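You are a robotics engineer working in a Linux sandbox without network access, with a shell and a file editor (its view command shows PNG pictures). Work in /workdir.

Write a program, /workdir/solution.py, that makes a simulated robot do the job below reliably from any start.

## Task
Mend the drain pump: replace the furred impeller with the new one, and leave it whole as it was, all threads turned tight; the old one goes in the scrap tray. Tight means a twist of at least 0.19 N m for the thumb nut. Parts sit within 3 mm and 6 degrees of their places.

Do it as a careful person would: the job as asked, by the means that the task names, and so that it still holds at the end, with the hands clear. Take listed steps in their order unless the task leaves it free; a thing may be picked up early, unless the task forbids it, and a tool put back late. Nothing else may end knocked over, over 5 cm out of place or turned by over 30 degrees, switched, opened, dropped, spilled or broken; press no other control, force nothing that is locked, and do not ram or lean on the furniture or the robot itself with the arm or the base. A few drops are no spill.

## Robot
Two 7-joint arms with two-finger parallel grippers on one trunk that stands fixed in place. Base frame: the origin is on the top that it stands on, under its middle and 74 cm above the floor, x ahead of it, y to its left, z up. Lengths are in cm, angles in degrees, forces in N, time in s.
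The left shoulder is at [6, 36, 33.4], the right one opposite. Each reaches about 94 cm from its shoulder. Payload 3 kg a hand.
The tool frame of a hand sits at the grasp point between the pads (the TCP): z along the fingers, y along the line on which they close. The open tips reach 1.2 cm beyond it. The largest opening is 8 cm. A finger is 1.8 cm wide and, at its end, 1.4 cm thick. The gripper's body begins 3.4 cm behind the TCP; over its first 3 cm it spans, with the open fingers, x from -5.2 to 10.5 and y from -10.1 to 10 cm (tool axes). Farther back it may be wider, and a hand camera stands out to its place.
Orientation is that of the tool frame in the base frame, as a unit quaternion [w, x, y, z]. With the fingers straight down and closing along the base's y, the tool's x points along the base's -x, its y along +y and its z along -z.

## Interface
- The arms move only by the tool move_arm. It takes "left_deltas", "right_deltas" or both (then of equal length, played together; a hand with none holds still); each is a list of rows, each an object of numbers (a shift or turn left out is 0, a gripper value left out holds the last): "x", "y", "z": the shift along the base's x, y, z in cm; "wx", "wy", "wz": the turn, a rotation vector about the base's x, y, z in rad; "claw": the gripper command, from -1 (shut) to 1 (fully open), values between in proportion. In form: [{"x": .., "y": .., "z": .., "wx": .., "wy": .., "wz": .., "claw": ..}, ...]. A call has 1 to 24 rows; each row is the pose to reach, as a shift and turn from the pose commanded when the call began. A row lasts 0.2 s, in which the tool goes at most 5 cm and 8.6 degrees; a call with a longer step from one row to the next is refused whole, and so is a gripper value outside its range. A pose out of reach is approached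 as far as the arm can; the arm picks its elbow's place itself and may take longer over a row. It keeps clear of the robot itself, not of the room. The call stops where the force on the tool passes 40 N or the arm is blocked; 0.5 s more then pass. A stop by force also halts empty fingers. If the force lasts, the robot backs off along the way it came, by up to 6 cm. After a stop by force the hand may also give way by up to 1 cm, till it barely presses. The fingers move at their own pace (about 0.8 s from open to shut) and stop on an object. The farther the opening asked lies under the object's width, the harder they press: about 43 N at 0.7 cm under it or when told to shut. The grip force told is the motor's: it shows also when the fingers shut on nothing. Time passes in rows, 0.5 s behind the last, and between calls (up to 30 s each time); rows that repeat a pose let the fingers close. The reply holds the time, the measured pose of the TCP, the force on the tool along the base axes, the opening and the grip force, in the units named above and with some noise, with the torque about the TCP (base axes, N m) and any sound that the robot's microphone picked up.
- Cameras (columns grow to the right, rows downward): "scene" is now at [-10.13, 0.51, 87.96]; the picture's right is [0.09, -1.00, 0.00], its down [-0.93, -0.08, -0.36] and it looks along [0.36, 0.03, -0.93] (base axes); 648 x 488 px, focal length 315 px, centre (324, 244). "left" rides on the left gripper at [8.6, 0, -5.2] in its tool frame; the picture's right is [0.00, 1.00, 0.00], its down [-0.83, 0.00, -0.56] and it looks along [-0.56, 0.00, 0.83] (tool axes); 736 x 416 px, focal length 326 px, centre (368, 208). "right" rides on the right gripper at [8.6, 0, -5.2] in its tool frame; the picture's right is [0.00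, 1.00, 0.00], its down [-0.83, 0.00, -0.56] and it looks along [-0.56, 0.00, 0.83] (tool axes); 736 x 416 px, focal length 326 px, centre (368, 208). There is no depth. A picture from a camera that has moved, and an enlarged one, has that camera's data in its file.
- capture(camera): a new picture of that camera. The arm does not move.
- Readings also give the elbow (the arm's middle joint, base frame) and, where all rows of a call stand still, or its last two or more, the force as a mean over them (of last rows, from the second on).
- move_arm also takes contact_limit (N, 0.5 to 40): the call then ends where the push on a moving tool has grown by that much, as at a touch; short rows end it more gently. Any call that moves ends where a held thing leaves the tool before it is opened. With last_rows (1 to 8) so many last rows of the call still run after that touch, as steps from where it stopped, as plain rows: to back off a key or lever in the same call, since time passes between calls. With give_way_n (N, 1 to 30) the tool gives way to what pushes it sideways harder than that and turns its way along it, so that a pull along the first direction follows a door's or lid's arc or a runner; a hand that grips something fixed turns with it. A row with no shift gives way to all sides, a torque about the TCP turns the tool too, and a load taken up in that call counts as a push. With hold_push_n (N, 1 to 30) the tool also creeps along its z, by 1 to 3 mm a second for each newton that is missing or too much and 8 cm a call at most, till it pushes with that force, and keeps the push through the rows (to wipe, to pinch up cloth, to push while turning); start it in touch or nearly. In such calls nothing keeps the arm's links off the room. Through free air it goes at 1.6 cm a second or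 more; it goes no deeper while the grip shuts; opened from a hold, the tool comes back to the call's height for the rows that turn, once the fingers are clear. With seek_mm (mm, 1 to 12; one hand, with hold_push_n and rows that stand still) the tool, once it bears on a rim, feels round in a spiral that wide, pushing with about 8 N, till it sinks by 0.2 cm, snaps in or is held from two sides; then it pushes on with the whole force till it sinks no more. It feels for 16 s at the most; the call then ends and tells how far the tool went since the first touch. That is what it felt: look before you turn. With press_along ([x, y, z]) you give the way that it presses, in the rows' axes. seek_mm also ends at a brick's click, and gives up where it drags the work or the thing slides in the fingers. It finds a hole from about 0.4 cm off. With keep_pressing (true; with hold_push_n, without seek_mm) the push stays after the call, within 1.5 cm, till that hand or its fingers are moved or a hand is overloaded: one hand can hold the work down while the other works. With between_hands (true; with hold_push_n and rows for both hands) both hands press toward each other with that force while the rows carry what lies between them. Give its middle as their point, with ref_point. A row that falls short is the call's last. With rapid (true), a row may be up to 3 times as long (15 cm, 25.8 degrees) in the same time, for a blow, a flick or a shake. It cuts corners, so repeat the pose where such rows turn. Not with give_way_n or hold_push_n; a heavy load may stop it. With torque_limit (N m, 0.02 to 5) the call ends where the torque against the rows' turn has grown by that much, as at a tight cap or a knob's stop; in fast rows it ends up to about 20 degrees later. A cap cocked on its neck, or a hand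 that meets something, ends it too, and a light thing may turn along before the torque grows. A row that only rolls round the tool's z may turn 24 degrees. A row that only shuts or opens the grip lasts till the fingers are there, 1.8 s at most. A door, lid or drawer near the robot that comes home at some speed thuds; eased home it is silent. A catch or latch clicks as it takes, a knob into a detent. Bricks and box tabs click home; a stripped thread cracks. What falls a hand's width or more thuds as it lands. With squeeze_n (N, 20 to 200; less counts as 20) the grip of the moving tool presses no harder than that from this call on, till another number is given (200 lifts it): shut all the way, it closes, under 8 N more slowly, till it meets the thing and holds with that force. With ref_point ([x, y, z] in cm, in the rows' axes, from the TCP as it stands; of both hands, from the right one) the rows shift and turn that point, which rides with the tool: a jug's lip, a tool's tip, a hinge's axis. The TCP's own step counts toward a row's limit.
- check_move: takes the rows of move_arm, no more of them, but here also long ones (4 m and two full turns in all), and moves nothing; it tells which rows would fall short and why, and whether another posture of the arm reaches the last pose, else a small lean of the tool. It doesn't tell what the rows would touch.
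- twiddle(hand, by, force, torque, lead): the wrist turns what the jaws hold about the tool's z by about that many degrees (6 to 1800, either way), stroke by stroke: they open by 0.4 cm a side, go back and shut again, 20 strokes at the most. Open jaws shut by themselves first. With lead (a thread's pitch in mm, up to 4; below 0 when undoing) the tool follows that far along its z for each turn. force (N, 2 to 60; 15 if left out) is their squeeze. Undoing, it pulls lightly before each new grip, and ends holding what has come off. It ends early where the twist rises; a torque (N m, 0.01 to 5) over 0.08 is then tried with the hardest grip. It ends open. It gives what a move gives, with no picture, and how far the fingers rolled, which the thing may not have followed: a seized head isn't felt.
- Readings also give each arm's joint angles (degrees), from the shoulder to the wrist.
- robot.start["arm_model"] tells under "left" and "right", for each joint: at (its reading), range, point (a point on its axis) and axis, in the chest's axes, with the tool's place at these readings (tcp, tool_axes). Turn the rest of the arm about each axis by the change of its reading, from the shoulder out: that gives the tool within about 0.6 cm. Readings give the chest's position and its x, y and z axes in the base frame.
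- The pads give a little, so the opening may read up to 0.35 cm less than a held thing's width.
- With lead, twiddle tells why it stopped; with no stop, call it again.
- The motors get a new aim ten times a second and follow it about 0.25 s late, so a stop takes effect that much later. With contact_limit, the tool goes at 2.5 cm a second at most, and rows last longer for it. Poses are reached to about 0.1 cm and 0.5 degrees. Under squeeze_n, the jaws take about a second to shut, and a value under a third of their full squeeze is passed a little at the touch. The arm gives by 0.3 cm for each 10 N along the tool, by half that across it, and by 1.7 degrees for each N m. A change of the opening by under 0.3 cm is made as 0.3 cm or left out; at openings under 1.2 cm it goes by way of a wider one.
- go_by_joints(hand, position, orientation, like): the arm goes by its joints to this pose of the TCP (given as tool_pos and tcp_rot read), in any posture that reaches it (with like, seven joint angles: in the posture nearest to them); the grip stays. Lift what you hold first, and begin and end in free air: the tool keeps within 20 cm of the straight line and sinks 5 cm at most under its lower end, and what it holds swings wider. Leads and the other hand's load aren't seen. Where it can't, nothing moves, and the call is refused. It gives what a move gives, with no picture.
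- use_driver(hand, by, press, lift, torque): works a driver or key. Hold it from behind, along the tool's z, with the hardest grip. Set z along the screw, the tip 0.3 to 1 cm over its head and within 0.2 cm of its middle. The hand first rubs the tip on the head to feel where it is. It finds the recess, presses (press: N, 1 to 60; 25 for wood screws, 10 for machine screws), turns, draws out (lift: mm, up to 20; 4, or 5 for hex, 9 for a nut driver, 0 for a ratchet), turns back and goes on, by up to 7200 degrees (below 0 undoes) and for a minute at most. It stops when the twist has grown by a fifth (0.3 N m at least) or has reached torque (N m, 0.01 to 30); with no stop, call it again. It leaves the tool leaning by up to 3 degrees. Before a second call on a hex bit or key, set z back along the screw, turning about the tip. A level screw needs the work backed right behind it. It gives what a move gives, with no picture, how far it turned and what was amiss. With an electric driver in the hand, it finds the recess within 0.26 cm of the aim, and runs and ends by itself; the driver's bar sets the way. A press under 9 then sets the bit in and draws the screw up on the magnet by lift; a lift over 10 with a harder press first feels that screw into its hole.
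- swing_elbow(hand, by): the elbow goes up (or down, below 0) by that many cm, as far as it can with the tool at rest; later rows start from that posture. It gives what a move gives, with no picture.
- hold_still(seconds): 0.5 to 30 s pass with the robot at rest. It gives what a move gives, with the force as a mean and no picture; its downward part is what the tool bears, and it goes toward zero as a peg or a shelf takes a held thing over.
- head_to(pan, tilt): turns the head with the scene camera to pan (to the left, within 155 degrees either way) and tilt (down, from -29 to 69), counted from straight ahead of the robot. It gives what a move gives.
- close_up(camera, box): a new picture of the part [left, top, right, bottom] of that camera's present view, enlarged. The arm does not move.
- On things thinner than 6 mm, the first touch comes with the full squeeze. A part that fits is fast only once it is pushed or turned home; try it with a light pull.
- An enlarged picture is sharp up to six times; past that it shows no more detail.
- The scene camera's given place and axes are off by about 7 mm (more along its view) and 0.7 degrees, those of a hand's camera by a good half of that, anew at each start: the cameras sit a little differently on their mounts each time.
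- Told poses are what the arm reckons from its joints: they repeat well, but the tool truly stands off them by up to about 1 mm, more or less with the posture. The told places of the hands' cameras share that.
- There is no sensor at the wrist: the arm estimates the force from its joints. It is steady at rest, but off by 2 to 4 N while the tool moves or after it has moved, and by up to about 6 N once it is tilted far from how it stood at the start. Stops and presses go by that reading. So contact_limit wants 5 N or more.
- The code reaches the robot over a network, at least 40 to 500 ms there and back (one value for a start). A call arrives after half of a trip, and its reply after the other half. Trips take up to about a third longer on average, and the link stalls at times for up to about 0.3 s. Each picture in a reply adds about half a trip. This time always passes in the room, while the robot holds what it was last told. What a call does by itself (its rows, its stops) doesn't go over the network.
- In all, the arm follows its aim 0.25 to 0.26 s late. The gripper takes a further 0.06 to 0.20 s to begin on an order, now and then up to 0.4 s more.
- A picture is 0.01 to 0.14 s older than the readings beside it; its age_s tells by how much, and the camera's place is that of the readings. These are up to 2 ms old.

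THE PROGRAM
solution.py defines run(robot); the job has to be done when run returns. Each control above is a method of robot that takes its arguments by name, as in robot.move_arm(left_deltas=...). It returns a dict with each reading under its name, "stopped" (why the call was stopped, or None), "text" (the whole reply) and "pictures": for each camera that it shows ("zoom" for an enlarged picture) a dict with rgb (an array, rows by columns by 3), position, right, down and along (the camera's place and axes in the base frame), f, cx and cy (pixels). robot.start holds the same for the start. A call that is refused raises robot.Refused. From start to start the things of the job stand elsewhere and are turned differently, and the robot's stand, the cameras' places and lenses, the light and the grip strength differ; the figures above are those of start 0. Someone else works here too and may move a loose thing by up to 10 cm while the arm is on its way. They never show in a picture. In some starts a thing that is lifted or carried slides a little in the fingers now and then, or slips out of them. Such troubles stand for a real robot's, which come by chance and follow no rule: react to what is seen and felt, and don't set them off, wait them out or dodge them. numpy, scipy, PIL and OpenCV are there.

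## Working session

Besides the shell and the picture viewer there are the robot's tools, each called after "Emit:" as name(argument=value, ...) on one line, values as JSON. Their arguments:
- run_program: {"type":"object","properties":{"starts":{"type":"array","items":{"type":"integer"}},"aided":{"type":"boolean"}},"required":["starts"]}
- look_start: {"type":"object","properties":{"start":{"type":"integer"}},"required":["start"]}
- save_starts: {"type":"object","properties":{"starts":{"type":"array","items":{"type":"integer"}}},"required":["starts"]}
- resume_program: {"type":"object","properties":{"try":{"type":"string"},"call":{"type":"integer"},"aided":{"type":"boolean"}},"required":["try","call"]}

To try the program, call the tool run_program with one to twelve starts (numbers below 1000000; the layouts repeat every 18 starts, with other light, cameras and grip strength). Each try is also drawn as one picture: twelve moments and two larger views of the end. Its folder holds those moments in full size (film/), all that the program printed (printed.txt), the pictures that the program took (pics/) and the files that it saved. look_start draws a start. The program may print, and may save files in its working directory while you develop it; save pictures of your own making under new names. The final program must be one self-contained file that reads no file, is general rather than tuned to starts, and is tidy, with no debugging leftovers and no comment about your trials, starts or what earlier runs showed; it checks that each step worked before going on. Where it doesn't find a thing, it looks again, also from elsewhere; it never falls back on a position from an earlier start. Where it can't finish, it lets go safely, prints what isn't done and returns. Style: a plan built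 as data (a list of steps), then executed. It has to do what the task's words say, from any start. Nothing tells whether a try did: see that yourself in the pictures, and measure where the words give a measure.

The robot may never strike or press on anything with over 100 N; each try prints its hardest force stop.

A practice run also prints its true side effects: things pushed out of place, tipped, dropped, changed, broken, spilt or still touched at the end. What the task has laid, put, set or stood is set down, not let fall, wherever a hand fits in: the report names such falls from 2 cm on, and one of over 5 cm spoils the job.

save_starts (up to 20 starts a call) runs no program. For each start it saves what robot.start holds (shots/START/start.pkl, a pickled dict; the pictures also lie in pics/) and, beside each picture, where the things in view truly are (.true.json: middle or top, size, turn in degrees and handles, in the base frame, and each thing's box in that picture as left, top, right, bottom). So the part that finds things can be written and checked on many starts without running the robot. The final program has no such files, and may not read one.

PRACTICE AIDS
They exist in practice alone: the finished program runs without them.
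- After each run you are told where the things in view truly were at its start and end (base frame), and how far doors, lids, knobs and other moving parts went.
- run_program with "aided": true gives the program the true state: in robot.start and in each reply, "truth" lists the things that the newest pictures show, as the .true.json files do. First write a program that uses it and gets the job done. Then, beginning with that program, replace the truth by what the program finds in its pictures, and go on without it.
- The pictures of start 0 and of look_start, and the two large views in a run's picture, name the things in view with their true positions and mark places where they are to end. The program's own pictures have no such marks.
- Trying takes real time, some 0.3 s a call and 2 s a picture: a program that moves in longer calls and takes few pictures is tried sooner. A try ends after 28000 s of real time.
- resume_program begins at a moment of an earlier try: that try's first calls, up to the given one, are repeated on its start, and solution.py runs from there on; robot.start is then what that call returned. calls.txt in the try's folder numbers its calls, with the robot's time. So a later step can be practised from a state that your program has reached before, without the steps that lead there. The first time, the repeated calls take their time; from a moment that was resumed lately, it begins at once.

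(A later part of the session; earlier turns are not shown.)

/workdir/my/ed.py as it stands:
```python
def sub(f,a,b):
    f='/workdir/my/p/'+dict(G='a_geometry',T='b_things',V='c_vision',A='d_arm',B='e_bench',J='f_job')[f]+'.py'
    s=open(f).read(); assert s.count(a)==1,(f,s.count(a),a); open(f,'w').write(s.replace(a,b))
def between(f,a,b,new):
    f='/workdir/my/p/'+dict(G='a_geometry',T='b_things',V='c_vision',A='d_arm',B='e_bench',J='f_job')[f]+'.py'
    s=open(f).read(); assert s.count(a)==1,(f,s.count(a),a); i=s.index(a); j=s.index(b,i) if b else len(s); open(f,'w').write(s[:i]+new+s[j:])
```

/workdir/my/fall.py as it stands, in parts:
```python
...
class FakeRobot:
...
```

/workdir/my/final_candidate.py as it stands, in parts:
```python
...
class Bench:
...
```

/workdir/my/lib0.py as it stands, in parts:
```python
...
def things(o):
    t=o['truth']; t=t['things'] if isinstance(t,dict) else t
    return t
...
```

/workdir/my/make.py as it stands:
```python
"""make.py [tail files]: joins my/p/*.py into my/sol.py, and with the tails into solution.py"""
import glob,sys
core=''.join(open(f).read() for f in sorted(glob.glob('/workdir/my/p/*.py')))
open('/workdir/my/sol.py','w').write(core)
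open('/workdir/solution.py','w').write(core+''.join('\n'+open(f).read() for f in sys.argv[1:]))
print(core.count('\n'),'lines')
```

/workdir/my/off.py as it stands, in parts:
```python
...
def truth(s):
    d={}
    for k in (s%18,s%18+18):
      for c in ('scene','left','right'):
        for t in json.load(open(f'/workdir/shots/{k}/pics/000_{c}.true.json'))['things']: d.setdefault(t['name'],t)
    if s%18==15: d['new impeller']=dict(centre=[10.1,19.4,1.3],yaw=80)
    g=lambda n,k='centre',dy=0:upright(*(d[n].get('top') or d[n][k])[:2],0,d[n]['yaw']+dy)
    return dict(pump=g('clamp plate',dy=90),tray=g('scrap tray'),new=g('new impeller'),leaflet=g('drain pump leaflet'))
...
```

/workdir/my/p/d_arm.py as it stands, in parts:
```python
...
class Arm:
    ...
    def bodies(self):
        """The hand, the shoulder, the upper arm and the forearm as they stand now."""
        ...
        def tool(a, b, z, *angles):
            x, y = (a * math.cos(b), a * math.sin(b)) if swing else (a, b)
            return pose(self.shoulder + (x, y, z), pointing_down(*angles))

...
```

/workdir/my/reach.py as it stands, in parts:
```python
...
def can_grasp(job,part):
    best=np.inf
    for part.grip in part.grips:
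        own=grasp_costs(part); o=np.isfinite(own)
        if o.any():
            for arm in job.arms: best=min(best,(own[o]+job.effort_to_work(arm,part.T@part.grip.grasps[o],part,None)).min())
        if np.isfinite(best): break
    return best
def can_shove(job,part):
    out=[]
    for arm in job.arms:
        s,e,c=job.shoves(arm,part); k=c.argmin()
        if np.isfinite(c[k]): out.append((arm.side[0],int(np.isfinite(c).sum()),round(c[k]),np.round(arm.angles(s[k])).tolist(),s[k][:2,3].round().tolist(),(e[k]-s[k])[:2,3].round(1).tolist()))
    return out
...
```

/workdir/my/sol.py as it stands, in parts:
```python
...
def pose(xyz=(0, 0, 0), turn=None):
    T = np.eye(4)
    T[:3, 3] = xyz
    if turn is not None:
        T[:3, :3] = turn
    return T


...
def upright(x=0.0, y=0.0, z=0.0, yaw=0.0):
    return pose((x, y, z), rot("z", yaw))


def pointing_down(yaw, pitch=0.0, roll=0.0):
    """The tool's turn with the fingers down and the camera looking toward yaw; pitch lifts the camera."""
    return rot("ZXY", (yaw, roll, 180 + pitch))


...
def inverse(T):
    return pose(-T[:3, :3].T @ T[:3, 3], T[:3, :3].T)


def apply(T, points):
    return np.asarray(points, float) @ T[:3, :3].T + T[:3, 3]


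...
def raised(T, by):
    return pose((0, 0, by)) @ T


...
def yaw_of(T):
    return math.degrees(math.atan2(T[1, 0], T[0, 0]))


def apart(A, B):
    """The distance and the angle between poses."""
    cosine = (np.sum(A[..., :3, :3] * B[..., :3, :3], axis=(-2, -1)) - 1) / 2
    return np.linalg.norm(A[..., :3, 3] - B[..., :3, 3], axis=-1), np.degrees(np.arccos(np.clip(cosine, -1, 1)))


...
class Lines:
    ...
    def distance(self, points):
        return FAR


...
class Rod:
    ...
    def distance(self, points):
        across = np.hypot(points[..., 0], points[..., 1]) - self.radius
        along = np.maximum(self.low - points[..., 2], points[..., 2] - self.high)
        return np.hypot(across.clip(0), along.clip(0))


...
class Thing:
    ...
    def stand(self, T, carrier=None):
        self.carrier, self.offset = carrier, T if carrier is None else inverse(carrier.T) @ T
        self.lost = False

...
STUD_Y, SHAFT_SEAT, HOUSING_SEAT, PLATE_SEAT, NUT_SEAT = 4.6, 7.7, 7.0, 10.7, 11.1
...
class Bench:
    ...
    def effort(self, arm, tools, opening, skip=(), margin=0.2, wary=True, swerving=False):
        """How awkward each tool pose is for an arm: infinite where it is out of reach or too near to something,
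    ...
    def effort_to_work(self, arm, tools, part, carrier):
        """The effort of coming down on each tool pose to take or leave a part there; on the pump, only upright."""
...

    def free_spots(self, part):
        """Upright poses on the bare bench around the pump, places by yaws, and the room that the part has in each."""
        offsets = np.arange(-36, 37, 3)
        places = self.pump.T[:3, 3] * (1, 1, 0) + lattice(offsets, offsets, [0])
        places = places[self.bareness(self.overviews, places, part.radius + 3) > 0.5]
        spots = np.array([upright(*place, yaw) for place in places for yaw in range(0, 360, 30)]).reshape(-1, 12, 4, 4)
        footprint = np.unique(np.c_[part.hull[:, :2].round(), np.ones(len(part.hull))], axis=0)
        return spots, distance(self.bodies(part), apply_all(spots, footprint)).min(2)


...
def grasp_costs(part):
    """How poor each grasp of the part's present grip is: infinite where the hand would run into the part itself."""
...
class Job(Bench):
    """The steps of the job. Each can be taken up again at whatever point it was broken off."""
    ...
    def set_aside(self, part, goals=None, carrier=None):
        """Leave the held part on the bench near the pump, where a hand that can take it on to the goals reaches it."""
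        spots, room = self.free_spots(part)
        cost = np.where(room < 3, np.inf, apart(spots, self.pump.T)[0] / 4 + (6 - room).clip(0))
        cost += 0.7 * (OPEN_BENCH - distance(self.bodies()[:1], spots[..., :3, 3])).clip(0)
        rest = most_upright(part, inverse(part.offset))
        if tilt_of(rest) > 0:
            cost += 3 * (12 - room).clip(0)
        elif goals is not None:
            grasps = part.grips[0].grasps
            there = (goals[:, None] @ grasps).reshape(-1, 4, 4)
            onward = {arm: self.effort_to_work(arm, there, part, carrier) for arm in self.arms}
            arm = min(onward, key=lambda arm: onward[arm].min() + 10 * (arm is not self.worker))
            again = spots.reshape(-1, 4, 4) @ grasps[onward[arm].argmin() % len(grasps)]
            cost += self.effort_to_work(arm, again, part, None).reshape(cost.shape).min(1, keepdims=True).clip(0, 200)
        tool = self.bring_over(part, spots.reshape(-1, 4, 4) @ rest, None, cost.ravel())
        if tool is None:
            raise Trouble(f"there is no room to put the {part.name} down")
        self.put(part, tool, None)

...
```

View /workdir/runs/051_start72/film.png

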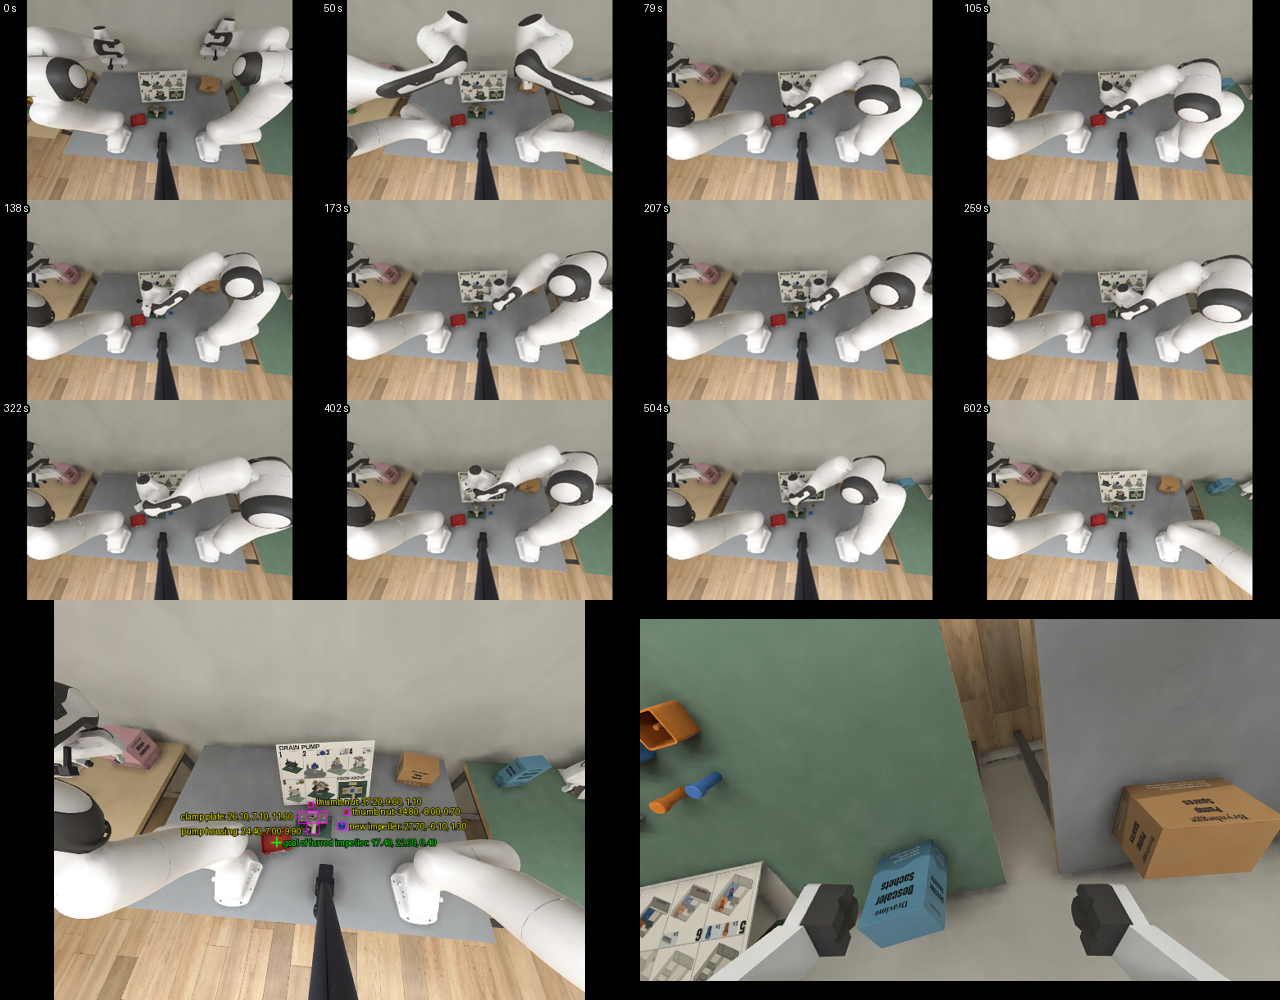

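View /workdir/runs/051_start84/film.png

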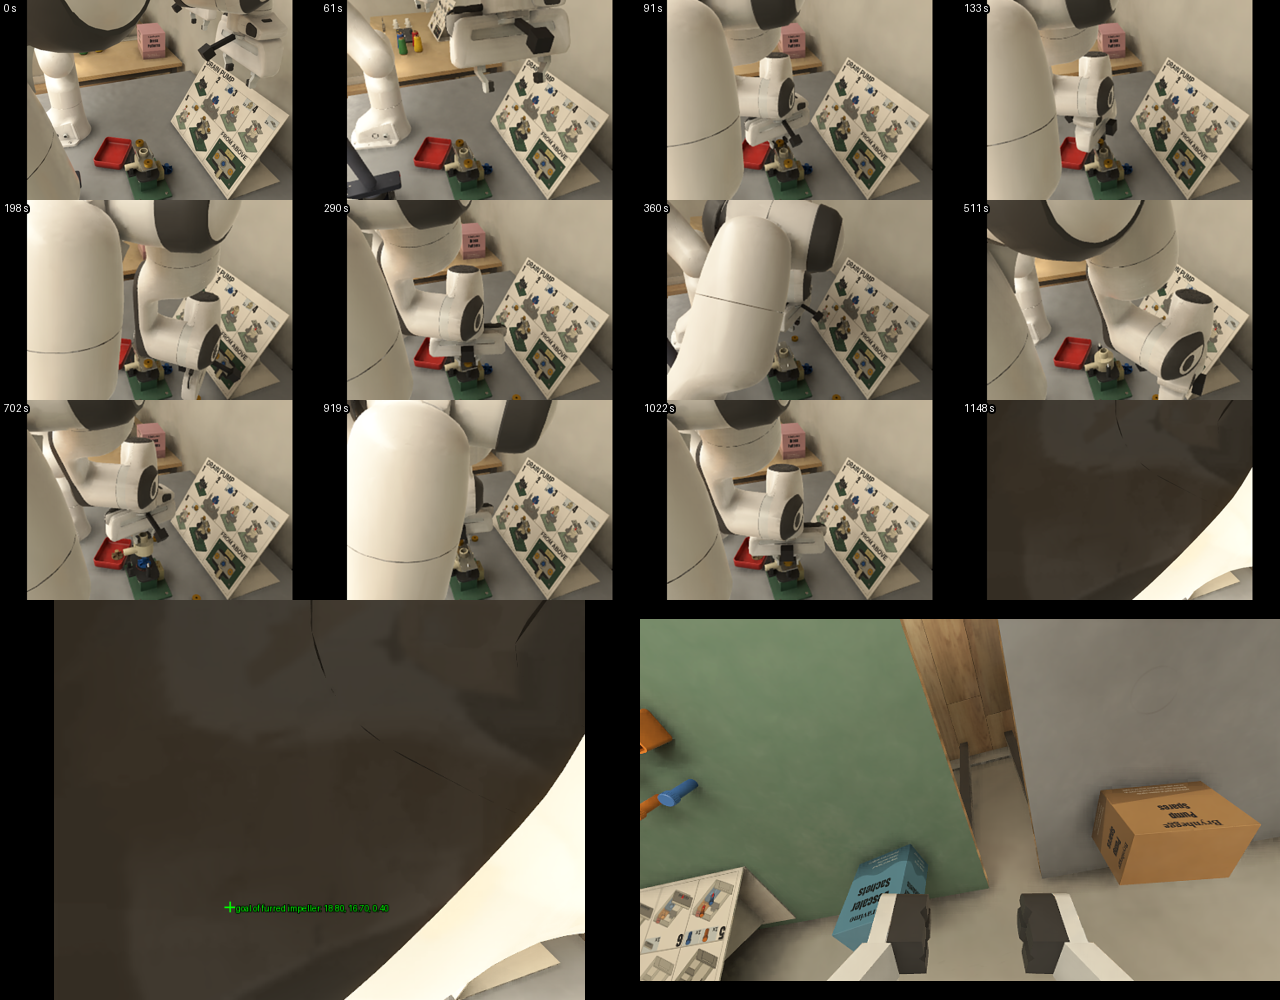

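```bash
cd /workdir
ls runs/051_start72/pics | grep png | tail -30 | tr '\n' ' '; echo; sed -n '165,200p' runs/051_start72/calls.txt | cut -c1-150
```

```text
207_right.png 210_right.png 215_right.png 218_right.png 223_right.png 227_right.png 232_right.png 236_right.png 240_right.png 243_right.png 247_right.png 252_right.png 257_right.png 260_right.png 265_right.png 268_right.png 272_right.png 276_right.png 282_right.png 285_right.png 289_right.png 292_right.png 297_right.png 301_right.png 306_right.png 309_right.png 314_right.png 317_right.png 321_right.png 325_right.png 
165 347.4 s capture
166 347.7 s check_move
167 353.1 s move_arm
168 355.7 s move_arm
169 355.8 s capture
170 361.2 s move_arm
171 364.2 s move_arm
172 364.4 s check_move
173 368.2 s move_arm
174 368.2 s capture
175 368.5 s check_move
176 372.7 s move_arm
177 372.7 s capture
178 373.0 s check_move
179 378.4 s move_arm
180 380.3 s move_arm
181 380.4 s capture
182 392.2 s check_move
183 394.2 s move_arm
184 394.2 s capture
185 394.6 s check_move
186 399.9 s move_arm
187 402.3 s move_arm
188 402.4 s capture
189 402.7 s check_move
190 408.1 s move_arm
191 410.4 s move_arm
192 410.5 s capture
193 415.6 s move_arm
194 418.5 s move_arm
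195 418.7 s check_move
196 422.5 s move_arm
197 422.5 s capture
198 422.8 s check_move
199 427.0 s move_arm
200 427.0 s capture
```

```bash
cd /workdir && python3 - <<'EOF'
import glob,cv2,numpy as np
a=sorted(glob.glob('runs/051_start72/pics/*right.png'))[-4:]; b=sorted(glob.glob('runs/051_start84/pics/*right.png'))
print(a,b[-6:])
ims=[cv2.imread(f) for f in a+[b[-1],b[-4]]]
cv2.imwrite('/tmp/v72.png',np.vstack([np.hstack(ims[i:i+2]) for i in (0,2,4)]))
EOF
sed -n '138,166p' runs/051_start72/calls.txt | tr '\n' ';'; cat my/show.py | head -40; cat my/mkresume.py
```

```text
['runs/051_start72/pics/314_right.png', 'runs/051_start72/pics/317_right.png', 'runs/051_start72/pics/321_right.png', 'runs/051_start72/pics/325_right.png'] ['runs/051_start84/pics/434_right.png', 'runs/051_start84/pics/480_right.png', 'runs/051_start84/pics/483_right.png', 'runs/051_start84/pics/486_right.png', 'runs/051_start84/pics/492_right.png', 'runs/051_start84/pics/561_right.png']
138 293.0 s move_arm;139 293.9 s move_arm;140 295.5 s move_arm;141 296.6 s move_arm;142 299.8 s swing_elbow;143 299.9 s check_move;144 301.9 s move_arm;145 303.3 s move_arm;146 305.6 s move_arm;147 306.6 s swing_elbow;148 306.7 s check_move;149 310.8 s move_arm;150 310.9 s capture;151 311.1 s check_move;152 315.3 s move_arm;153 315.4 s capture;154 316.7 s swing_elbow;155 316.8 s check_move;156 322.1 s move_arm;157 324.1 s move_arm;158 324.1 s capture;159 336.8 s check_move;160 339.1 s move_arm;161 339.2 s capture;162 339.6 s check_move;163 344.9 s move_arm;164 347.3 s move_arm;165 347.4 s capture;166 347.7 s check_move;"""show.py run cols call[:bodies] ...: pictures of a try with the beliefs (before the picture was used) drawn in"""
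from off import *
import os
def state(run,call):
    st=pickle.load(open(f'runs/{run}/st{call:03d}.pkl','rb')); sts=sorted(int(os.path.basename(x)[2:-4]) for x in glob.glob(f'runs/{run}/st*.pkl')); fs=sorted((x for x in glob.glob(f'runs/{run}/pics/*.png') if '/000_' not in x),key=lambda x:int(os.path.basename(x).split('_')[0])); f=fs[sts.index(call)-len(sts)]
    p=pic(f); told=pose(p['position'],Rotation.from_matrix(np.array([p['right'],p['down'],p['along']]).T).as_matrix()); v=View(p,st.get('tool',told@inverse(CAMERA_MOUNT))[:3,3],st['width'],st['fix'])
    things={t.name:t for t in (make_pump(),make_tray(),make_leaflet(),make_nut('left nut',4.6),make_nut('right nut',-4.6),make_plate(),make_housing(),make_impeller('furred impeller','tan'),make_impeller('new impeller','blue'))}
    for n,(T,c) in st['things'].items(): things[n].stand(T); things[n].on=c
    return v,p['rgb'],{n:t for n,t in things.items() if t.offset is not None},st
if __name__=='__main__':
    ims=[]
    for c in sys.argv[3:]:
        v,rgb,th,_=state(sys.argv[1],int(c)); sc=float(os.environ.get('SC',1))
        im=draw(v,[] if os.environ.get('RAW') else [t.body for t in th.values()],sc=sc,rgb=rgb,gain=float(os.environ.get('GAIN',1.2))); cv2.putText(im,c,(5,20),0,.7,(255,255,0),2); ims.append(im)
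    grid(ims,int(sys.argv[2]))
"""mkresume.py rundir call : writes my/t_res.py, which rebuilds the Job at the last picture up to that call"""
import sys,pickle,glob,os,re,base64
import numpy as np
run,call=sys.argv[1],int(sys.argv[2])
sts=[c for c in sorted(int(os.path.basename(x)[2:-4]) for x in glob.glob(f'runs/{run}/st*.pkl')) if c<=call]
st=pickle.load(open(f'runs/{run}/st{sts[-1]:03d}.pkl','rb'))
s0=pickle.load(open('shots/0/start.pkl','rb'))
fixes={}
for l in open(f'runs/{run}/log.txt'):
    m=re.match(r'\[(\d+) .*\] calibrate (\w+) \(.*\) \[(.*)\] \[(.*)\]',l)
    if m and int(m[1])<=call: fixes[m[2]]=[float(x) for x in (m[3]+' '+m[4]).split()]
n=int(run.split('start')[1]); p=f'shots/{n}/start.pkl'
if os.path.exists(p): s0=pickle.load(open(p,'rb'))
things={n:(T.round(4).tolist(),c) for n,(T,c) in st['things'].items()}
open('my/t_res.py','w').write(f'''
def _resumed(robot):
    r=robot.hold_still(seconds=0.5); robot.start.update(r)
    robot.start.setdefault('arm_model',{ {k:{a:np.array(b).tolist() for a,b in v.items()} for k,v in s0['arm_model'].items() if k in ('left','right')} })
    job=Job(robot); by={{**job.things,**{{a.side:a for a in job.arms}}}}
    for n,(T,c) in {things}.items(): job.things[n].stand(np.array(T),by.get(c))
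    for a in job.arms:
        if a.side in {fixes}: a.fix,a.calibrated=nudge({fixes}[a.side]),True
    b0=job.bareness
    job.bareness=lambda views,places,radius: b0(views,places,radius) if views else 1.0*np.all(np.abs(apply(inverse(job.pump.T),places)[:,:2])<(30,55),axis=1)
    return job
def _finish(robot,side,name,step,last=99):
    robot=_Robot(robot); job=_resumed(robot); job.worker=[a for a in job.arms if a.side==side][0]
    if name: job.things[name].lost=True
    for s in PLAN[step:last]:
        if not attempt(job,s): print('FAILED',title(s)); return
    print('done')
''')
```

View /tmp/v72.png

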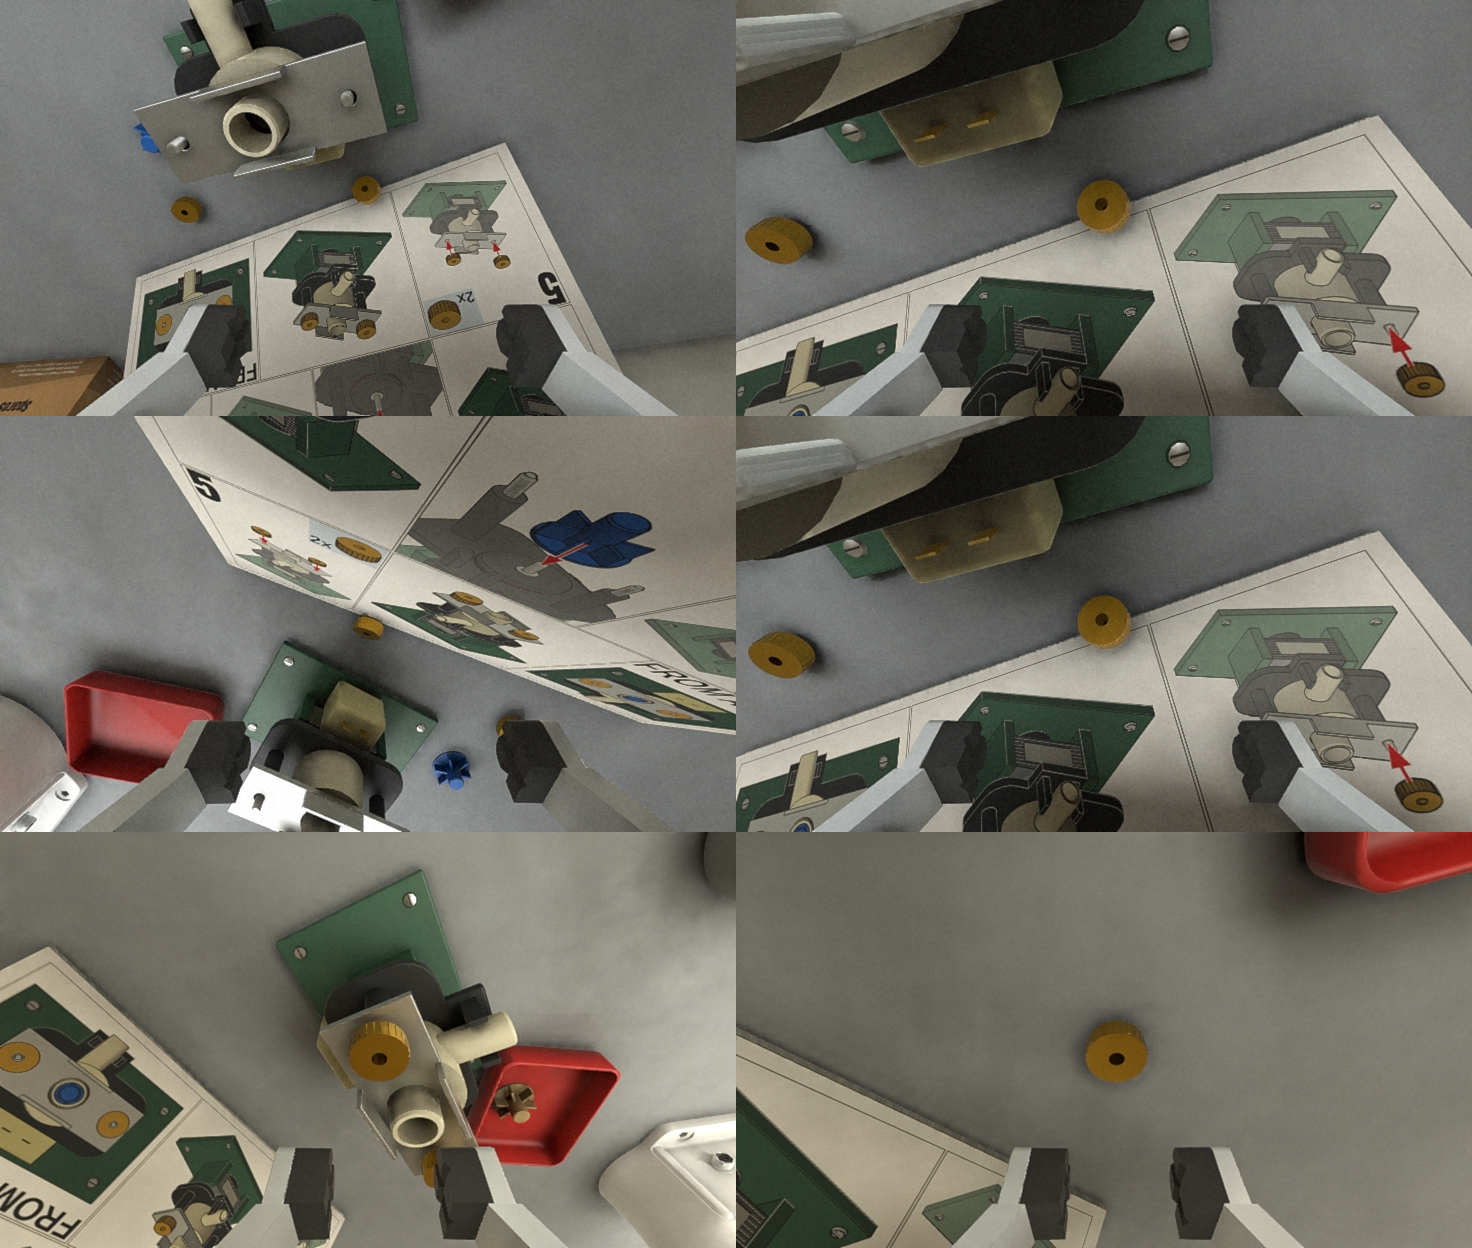

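```bash
cd /workdir && cat my/reach.py; cat my/t_drop.py; cat my/off.py | head -30; ls shots | tr '\n' ' '
```

```text
"""reach.py run:call:part[:n] : can the fallen part (or n random falls) be grasped or shoved, by the model"""
from fall import *
def can_grasp(job,part):
    best=np.inf
    for part.grip in part.grips:
        own=grasp_costs(part); o=np.isfinite(own)
        if o.any():
            for arm in job.arms: best=min(best,(own[o]+job.effort_to_work(arm,part.T@part.grip.grasps[o],part,None)).min())
        if np.isfinite(best): break
    return best
def can_shove(job,part):
    out=[]
    for arm in job.arms:
        s,e,c=job.shoves(arm,part); k=c.argmin()
        if np.isfinite(c[k]): out.append((arm.side[0],int(np.isfinite(c).sum()),round(c[k]),np.round(arm.angles(s[k])).tolist(),s[k][:2,3].round().tolist(),(e[k]-s[k])[:2,3].round(1).tolist()))
    return out
LIES={'nut':(0,90,180),'clamp':(0,180),'pump':(0,90,90,128),'imp':(0,129)}
if __name__=='__main__':
  for a in sys.argv[1:]:
    run,call,name,*n=a.split(':'); job,S=bench_at(run,int(call),1); part=[p for p in job.parts if p.name.startswith(name)][0]
    if not n:
        t=time.time(); print(a,part.centre.round(1),can_grasp(job,part),can_shove(job,part),round(time.time()-t)); continue
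    rng=np.random.default_rng(1); res=[0,0,0]; lies=[v for k,v in LIES.items() if k in part.name][0] if 'imp' not in part.name else LIES['imp']
    while sum(res)<int(n[0]):
        turn=rot('ZYZ',(rng.uniform(0,360),rng.choice(lies),rng.choice([90,270,180]))); az=rng.uniform(0,6.28); far=rng.uniform(7,25); last=None
        for r in np.arange(4,far,0.5):
            T=pose(job.pump.T[:3,3]*(1,1,0)+(r*math.cos(az),r*math.sin(az),-(part.hull@turn[2]).min()),turn); h=apply(T,part.hull)
            if distance(job.bodies(part),h).min()>0.02: last=T
            elif last is not None: break
        if last is None: continue
        part.stand(last); g=can_grasp(job,part)
        k=0 if np.isfinite(g) else 1 if can_shove(job,part) else 2; res[k]+=1
        if k==2: print('   stuck',part.centre.round(1),round(float(tilt_of(last))))
    print(a,'grasp/shove/stuck',res,flush=True)
# ---- development: practice drops
_SALT,_P,_TILT=3,0.3,0.15
_rng=[]; _done=set(); _phase=['']
_move0=Arm.move; _travel0=Bench.travel; _lift0=Job.lift
_armed=[None]
def _drop(arm,poses,k):
    part=_JOB[0].carried_by(arm)[0]
    if k: _move0(arm,poses[:k])if k<3 else _move0(arm,poses[:k-2])
    some=poses[max(0,k-2) if k>=3 else k:k+3] or [arm.aim]
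    some=some+[some[-1]]*3
    rows=arm.rows(some); r=next(iter(rows.values()))
    for x in r[1:]: x['claw']=min(1,(arm.width+2)/4-1)
    arm.read(arm.robot.move_arm(**rows)); arm.aim=arm.T
    _move0(arm,[arm.aim],0)
    _log('DROPPED',part.name,_p(part.T))
    raise Trouble('practice drop')
def _move(s,poses,opening=None,**o):
    if _armed[0] and not o and _JOB[0].carried_by(s) and opening is None:
        rng=_rng[0]; mode,n=_armed[0]
        if n>0: _armed[0]=(mode,n-1)
        else:
            _armed[0]=None
            if mode=='tilt':
                _move0(s,poses); T=s.aim
                for _ in range(30):
                    R=pointing_down(s.yaw+rng.uniform(-30,30),rng.choice([-1,1,1])*rng.uniform(45,80),rng.uniform(-50,50)); G=pose(T[:3,3]+(0,0,9),R)
                    way=stretch(T,raised(T,9))+stretch(raised(T,9),G)
                    if np.isfinite(_JOB[0].effort(s,np.array(way),s.width,_JOB[0].carried_by(s))).all() and _JOB[0].first_barred(s,way)==len(way): _move0(s,way); break
                _drop(s,[s.aim],0)
            _drop(s,poses,int(rng.integers(0,len(poses))))
    return _move0(s,poses,opening,**o)
Arm.move=_move
def _lift(s,part):
    if not _rng: _rng.append(np.random.default_rng([_SALT,int(abs(sum(s.arms[0].robot.start['pictures']['scene']['position']))*1000)]))
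    key=(part.name,len([1 for p in s.parts if p.name=='new impeller' and p.carrier is s.pump]))
    _armed[0]=None
    if key not in _done:
        _done.add(key); u=_rng[0].random(3)
        if u[0]<_P: _armed[0]=('tilt',1) if u[1]<_TILT else ('plain',int(u[2]>0.2))
    _lift0(s,part)
Job.lift=_lift
import sys,json,glob,time,pickle,re
sys.path.insert(0,'/workdir/my')
from sol import *
from PIL import Image
np.set_printoptions(precision=2,suppress=True,linewidth=200)
def pic(path):
    d=json.load(open(path[:-4]+'.json')); d['rgb']=np.array(Image.open(path).convert('RGB')); return d
def pk(n): return pickle.load(open('/workdir/runs/'+n+'.pkl','rb'))['pic']
def truth(s):
    d={}
    for k in (s%18,s%18+18):
      for c in ('scene','left','right'):
        for t in json.load(open(f'/workdir/shots/{k}/pics/000_{c}.true.json'))['things']: d.setdefault(t['name'],t)
    if s%18==15: d['new impeller']=dict(centre=[10.1,19.4,1.3],yaw=80)
    g=lambda n,k='centre',dy=0:upright(*(d[n].get('top') or d[n][k])[:2],0,d[n]['yaw']+dy)
    return dict(pump=g('clamp plate',dy=90),tray=g('scrap tray'),new=g('new impeller'),leaflet=g('drain pump leaflet'))
def yaw(T): return math.degrees(math.atan2(T[1,0],T[0,0]))
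def draw(view,bodies,sc=1,gain=1.,rgb=None,marks=()):
    rgb=np.clip(np.exp(view.tone)-20,0,255) if rgb is None else rgb
    im=cv2.resize(np.clip(rgb*gain,0,255).astype(np.uint8),None,fx=sc,fy=sc,interpolation=cv2.INTER_CUBIC)
    for k,(s,T) in enumerate(bodies):
        try: P,_=outline(s,T,view.cam[:3,3],3*apart(view.cam,T)[0]/view.focal/sc,[view.hand]+bodies[:k]+bodies[k+1:])
        except ValueError: continue
        for u,v in view.project(apply(T,P))*sc:
            if 0<=u<im.shape[1] and 0<=v<im.shape[0]: im[int(v),int(u)]=(255,0,255)
    for t in marks:
        for P in t.marks.values():
            for u,v in view.project(apply(t.T,P))*sc: cv2.circle(im,(int(u),int(v)),1,(0,255,255),-1)
    return im
def grid(ims,cols,out='/workdir/my/v.png'):
0 1 10 11 12 13 14 15 16 17 18 19 2 20 21 22 23 24 25 26 27 28 29 3 30 31 32 33 34 35 36 37 4 5 6 7 8 9 
```

```bash
cd /workdir && cat > my/zone.py <<'EOF'
"""zone.py layouts part [shift]: map of where a loose part can be grasped (.), only shoved (s) or not reached (#), in the pump's frame"""
from reach import *
def bench(n):
    job=Job(FakeRobot()); t=truth(n)
    job.pump.stand(t['pump']); job.tray.stand(t['tray']); job.leaflet.stand(t['leaflet']); job.things['new impeller'].stand(t['new'])
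    for p in job.parts[:-1]: p.stand(job.pump.T@p.seats[0],job.pump)
    return job
if __name__=='__main__':
  for n in map(int,sys.argv[1].split(',')):
    job=bench(n); part=[p for p in job.parts if p.name.startswith(sys.argv[2])][0]
    if len(sys.argv)>3: job.leaflet.stand(job.leaflet.T@pose((0,float(sys.argv[3]),0)))
    t=time.time(); print('layout',n,'leaflet in pump frame',(inverse(job.pump.T)@job.leaflet.T)[:2,3],round(yaw_of(inverse(job.pump.T)@job.leaflet.T)))
    for x in np.arange(19.5,-14,-3):
        row=''
        for y in np.arange(15,-16,-3):
            T=job.pump.T@upright(x,y); part.stand(T)
            if distance(job.bodies(part),apply(T,part.hull)).min()<0.05: row+='  '; continue
            row+=' .' if np.isfinite(can_grasp(job,part)) else ' s' if can_shove(job,part) else ' #'
        print(f'{x:6.1f}',row,flush=True)
    print(round(time.time()-t),'s')
EOF
(timeout 550 python3 my/zone.py 0,1 right > /tmp/z0.txt 2>&1 &); timeout 550 python3 my/zone.py 7,10 right > /tmp/z1.txt 2>&1; sleep 20; paste /tmp/z0.txt /tmp/z1.txt | column -t -s$'\t'
```

```text
bash: column: command not found
```

```bash
cd /workdir && sleep 30; paste /tmp/z0.txt /tmp/z1.txt
```

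```text
layout 0 leaflet in pump frame [22.5 -4. ] -82	layout 7 leaflet in pump frame [19.  -6.9] -95
  19.5                      #	  19.5                       
  16.5        # # # # # # #  	  16.5  s                    
  13.5  # # #                	  13.5  s # # # # # # # # # #
  10.5          # # # . . . .	  10.5  .                    
   7.5  . . . s # # # s . . .	   7.5  . . . s # # # # s s .
   4.5  . .               . .	   4.5  . .                  
   1.5  . .                  	   1.5                      .
  -1.5  s                 . .	  -1.5                    . .
  -4.5                    . .	  -4.5                    . .
  -7.5        s s s s . . . .	  -7.5      s . . . . . . . .
 -10.5        . . . . . . . .	 -10.5      . . . . . . . . .
 -13.5      . . . . . . . . .	 -13.5  . . . . . . . . . . .
72 s	45 s
layout 1 leaflet in pump frame [32.   0.8] -97	layout 10 leaflet in pump frame [26.5  2.4] -106
  19.5  . . . . . . . . . .  	  19.5          # # # #      
  16.5  . . . . . . . . . . .	  16.5  . . .         # # # #
  13.5    . . . . . . . . . .	  13.5  . . . . . . s        
  10.5      . . . . . . . . .	  10.5  . . . . . . s s . . .
   7.5      . . . . . . . . .	   7.5  . . . s s s s s . . .
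   4.5    .               . .	   4.5  . .                 .
   1.5  . .               . .	   1.5  . .                 .
  -1.5  . .               . .	  -1.5  . .               . .
  -4.5  . .               . .	  -4.5  . .               . .
  -7.5    . . . s s s . . . .	  -7.5  . . s   s s . . . . .
 -10.5  . . . . . . . . . . .	 -10.5          . . . . . . .
 -13.5  . . . . . . . . . . .	 -13.5          . . . . . . .
23 s	65 s
```

```bash
cd /workdir && cat > my/spots.py <<'EOF'
"""spots.py : the set-aside spots (pump frame) that the model picks in each layout"""
from zone import *
for n in map(int,sys.argv[1].split(',')):
    job=bench(n); job.bareness=lambda views,places,radius: 1.0*((np.abs(apply(inverse(job.pump.T),places)[:,0]-8)<38)&(places[:,0]>-5))
    tools=job.pump.T@np.array([pose((0,0,NUT_SEAT),pointing_down(y)) for y in range(0,360,15)])
    arm=min(job.arms,key=lambda a:job.effort(a,tools,4,[job.pump]).clip(0,30).mean()); out=[]
    for part in job.parts[:4]:
        part.grip=part.grips[0]; own=grasp_costs(part); o=np.isfinite(own); opts=[]
        for a in job.arms:
            c=own+25*(a is not arm); c[o]+=job.effort_to_work(a,part.T@part.grip.grasps[o],part,job.pump); opts.append((c.min(),a,c.argmin()))
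        _,arm,k=min(opts,key=lambda x:x[0]); arm.T=arm.aim=raised(part.T@part.grip.grasps[k],6); part.carrier,part.offset=arm,inverse(part.grip.grasps[k])
        def bring(part,places,carrier,extra):
            c=extra.copy(); o=np.isfinite(c); e=np.zeros(len(c)); e[o]=job.effort_to_work(arm,(places@inverse(part.offset))[o],part,None); b=(c+e).argmin()
            x,y=apply(inverse(job.pump.T),places[b][:3,3])[:2]; out.append(f'{arm.side[0]}({x:3.0f},{y:3.0f}) e{e[b]:2.0f}'); return places[b]@inverse(part.offset)
        job.bring_over=bring; job.put=lambda part,tool,c: part.stand(tool@part.offset)
        job.set_aside(part)
    print(f'{n:2d} gap {(inverse(job.pump.T)@job.leaflet.T)[0,3]:.0f}',*out,sep='  ',flush=True)
EOF
L=0,1,2,3,4,5,6,7,8,9,10,11,12,13,14,15,16,17
python3 my/spots.py $L > /tmp/s_old.txt 2>&1
cat > /tmp/e7.py <<'EOF'
import sys; sys.path.insert(0,'/workdir/my')
from ed import *
sub('J','''        cost = np.where(room < 3, np.inf, apart(spots, self.pump.T)[0] / 4 + (6 - room).clip(0))
''','''        cost = np.where(room < 3, np.inf, self.route_costs(part, spots) + (6 - room).clip(0))
''')
sub('B','''    def free_spots(self, part):
''','''    def route_costs(self, part, spots):
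        """The cost of carrying a part between its seat and each spot: by the length, and more over the pump or by the leaflet."""
        routes = np.linspace((self.pump.T @ part.seats[0])[:3, 3] * (1, 1, 0), spots[..., :3, 3], 15)
        narrow = sum((8 - distance([thing.body], routes)).clip(0) for thing in (self.pump, self.leaflet) if not thing.lost)
        return np.linalg.norm(routes[-1] - routes[0], axis=-1) * (1 / 4 + narrow.mean(0) / 12)

    def free_spots(self, part):
''')
EOF
python3 /tmp/e7.py; python3 my/make.py; python3 my/spots.py $L > /tmp/s_new.txt 2>&1; paste -d'|' /tmp/s_old.txt <(cut -c10- /tmp/s_new.txt)
```

```text
1750 lines
 0 gap 22  r(  9,-18) e 1  r(  9, 24) e 2  r( 18,-36) e 0  r(  3, 18) e 1|  r(  6, 24) e 1  r(  9,-18) e 1  r( 15,-36) e 1  r(  9,-27) e 6
 1 gap 32  r(  9,-15) e 1  r( 12, -6) e 1  r( 18,-30) e 0  r( 15,  6) e 0|  r( 12,  3) e 3  r(  9,-15) e 1  r( 15,-27) e 1  r( 15, -6) e 2
 2 gap 31  l( 11, 15) e 0  l(  2, 15) e 0  l( 13, 25) e 0  l( 13, -8) e 2|  l(  2, 15) e 0  l( 11, -6) e 4  l( 11, 19) e 1  l( 21, 21) e 0
 3 gap 23  r(  6,-15) e 0  r( 12,-21) e 0  r( 21,-24) e 0  r( 36,-24) e 0|  r(  3,-15) e 1  r(  9,-21) e 1  r( 15,-30) e 0  r( 24,-36) e 1
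 4 gap 24  r(  3,-15) e 1  r(  9,-21) e 0  r(  9,-30) e 2  r(  0, 15) e 1|  r(  0, 15) e 3  r(  3,-15) e 1  r(  6,-24) e 3  r(  0, 24) e 0
 5 gap 30  l( 13, 13) e 2  r( 15, 28) e 1  r( 13, 38) e 0  r( -4, 38) e 0|  l( 13, 13) e 2  r( 11,  6) e 5  r( 13, 38) e 0  r( -4, 38) e 0
 6 gap 30  l( 12,-15) e 1  l( 12,-24) e 0  l( 33, 24) e 0  l( 27, 18) e 0|  l( 27, 18) e 1  l( 12,-15) e 1  l( 12,-27) e 0  l( 30, 30) e 0
 7 gap 19  r( -3,-21) e 0  r( -3,-15) e 2  r(  9,-36) e 0  r(-12, -6) e 2|  r(  6, 15) e 6  r( -3,-21) e 0  r(-15, -6) e 3  r(  0,-30) e 4
 8 gap 23  r(  0,-15) e 0  r(  6, 15) e 0  r(  0, 24) e 1  r(  6,-21) e 2|  r(  6, 15) e 0  r(  0,-15) e 0  r(  0, 24) e 1  r(  6,-21) e 2
 9 gap 26  r(  3,-15) e 0  r( 12,-15) e 0  r( 15,-24) e 0  r(  6, 21) e 0|  r(  3, 21) e 0  r(  0,-15) e 0  r(  9,-21) e 0  r( 21,-24) e 0
10 gap 26  r(  9, 15) e 0  r(  6,-21) e 0  r(  3, 24) e 1  r( 18,-27) e 0|  r(  6, 18) e 0  r(  6,-21) e 0  r(  9,-30) e 1  r( 12,  9) e 2
11 gap 35  r( 15, -3) e 0  r(  3,-15) e 0  r( 12,-18) e 0  r(  3, 24) e 1|  r(  3, 21) e 0  r(  0,-15) e 0  r( 15, -6) e 0  r(  9,-21) e 0
12 gap 29  r(  9,-15) e 1  r(  9, 18) e 0  r( 18,-27) e 0  r(  9, 27) e 0|  r(  9, 18) e 0  r(  9,-15) e 1  r( 15,-24) e 1  r( 12, -6) e 3
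13 gap 31  r(  9,-15) e 1  r( 15,  9) e 2  r( 18,-24) e 0  r( 15, 18) e 0|  r( 15,  9) e 2  r(  9,-15) e 1  r( 15,-24) e 0  r( 15, 18) e 0
14 gap 31  r(  3,-15) e 0  r( 12,-12) e 0  r(  9, 18) e 1  r( 15, -3) e 0|  r(  6, 18) e 0  r(  0,-15) e 0  r(  9,-21) e 0  r( 15, -3) e 0
15 gap 31  r( 12,-12) e 0  r( 18,-18) e 0  r( 21,-27) e 0  r( 15, -3) e 0|  r( 15,  0) e 3  r(  9,-15) e 1  r( 15,-24) e 0  r( 15, -9) e 0
16 gap 27  r(  3,-15) e 0  r(  6, 15) e 1  r(  9,-24) e 0  r( 15, 15) e 2|  r(  6, 15) e 1  r(  0,-15) e 0  r(  9,-21) e 0  r(  3, 24) e 1
17 gap 30  r(  9,-15) e 0  r(  3, 18) e 0  r(  9,-27) e 1  r( 15,-36) e 0|  r(  3, 18) e 0  r(  3,-15) e 1  r(  9,-24) e 1  r( 12, -9) e 1
```

```bash
cd /workdir
awk 'length>130{print FILENAME": "FNR": "length}' my/p/*.py; python3 my/make.py my/t_log.py
```

```text
1750 lines
```

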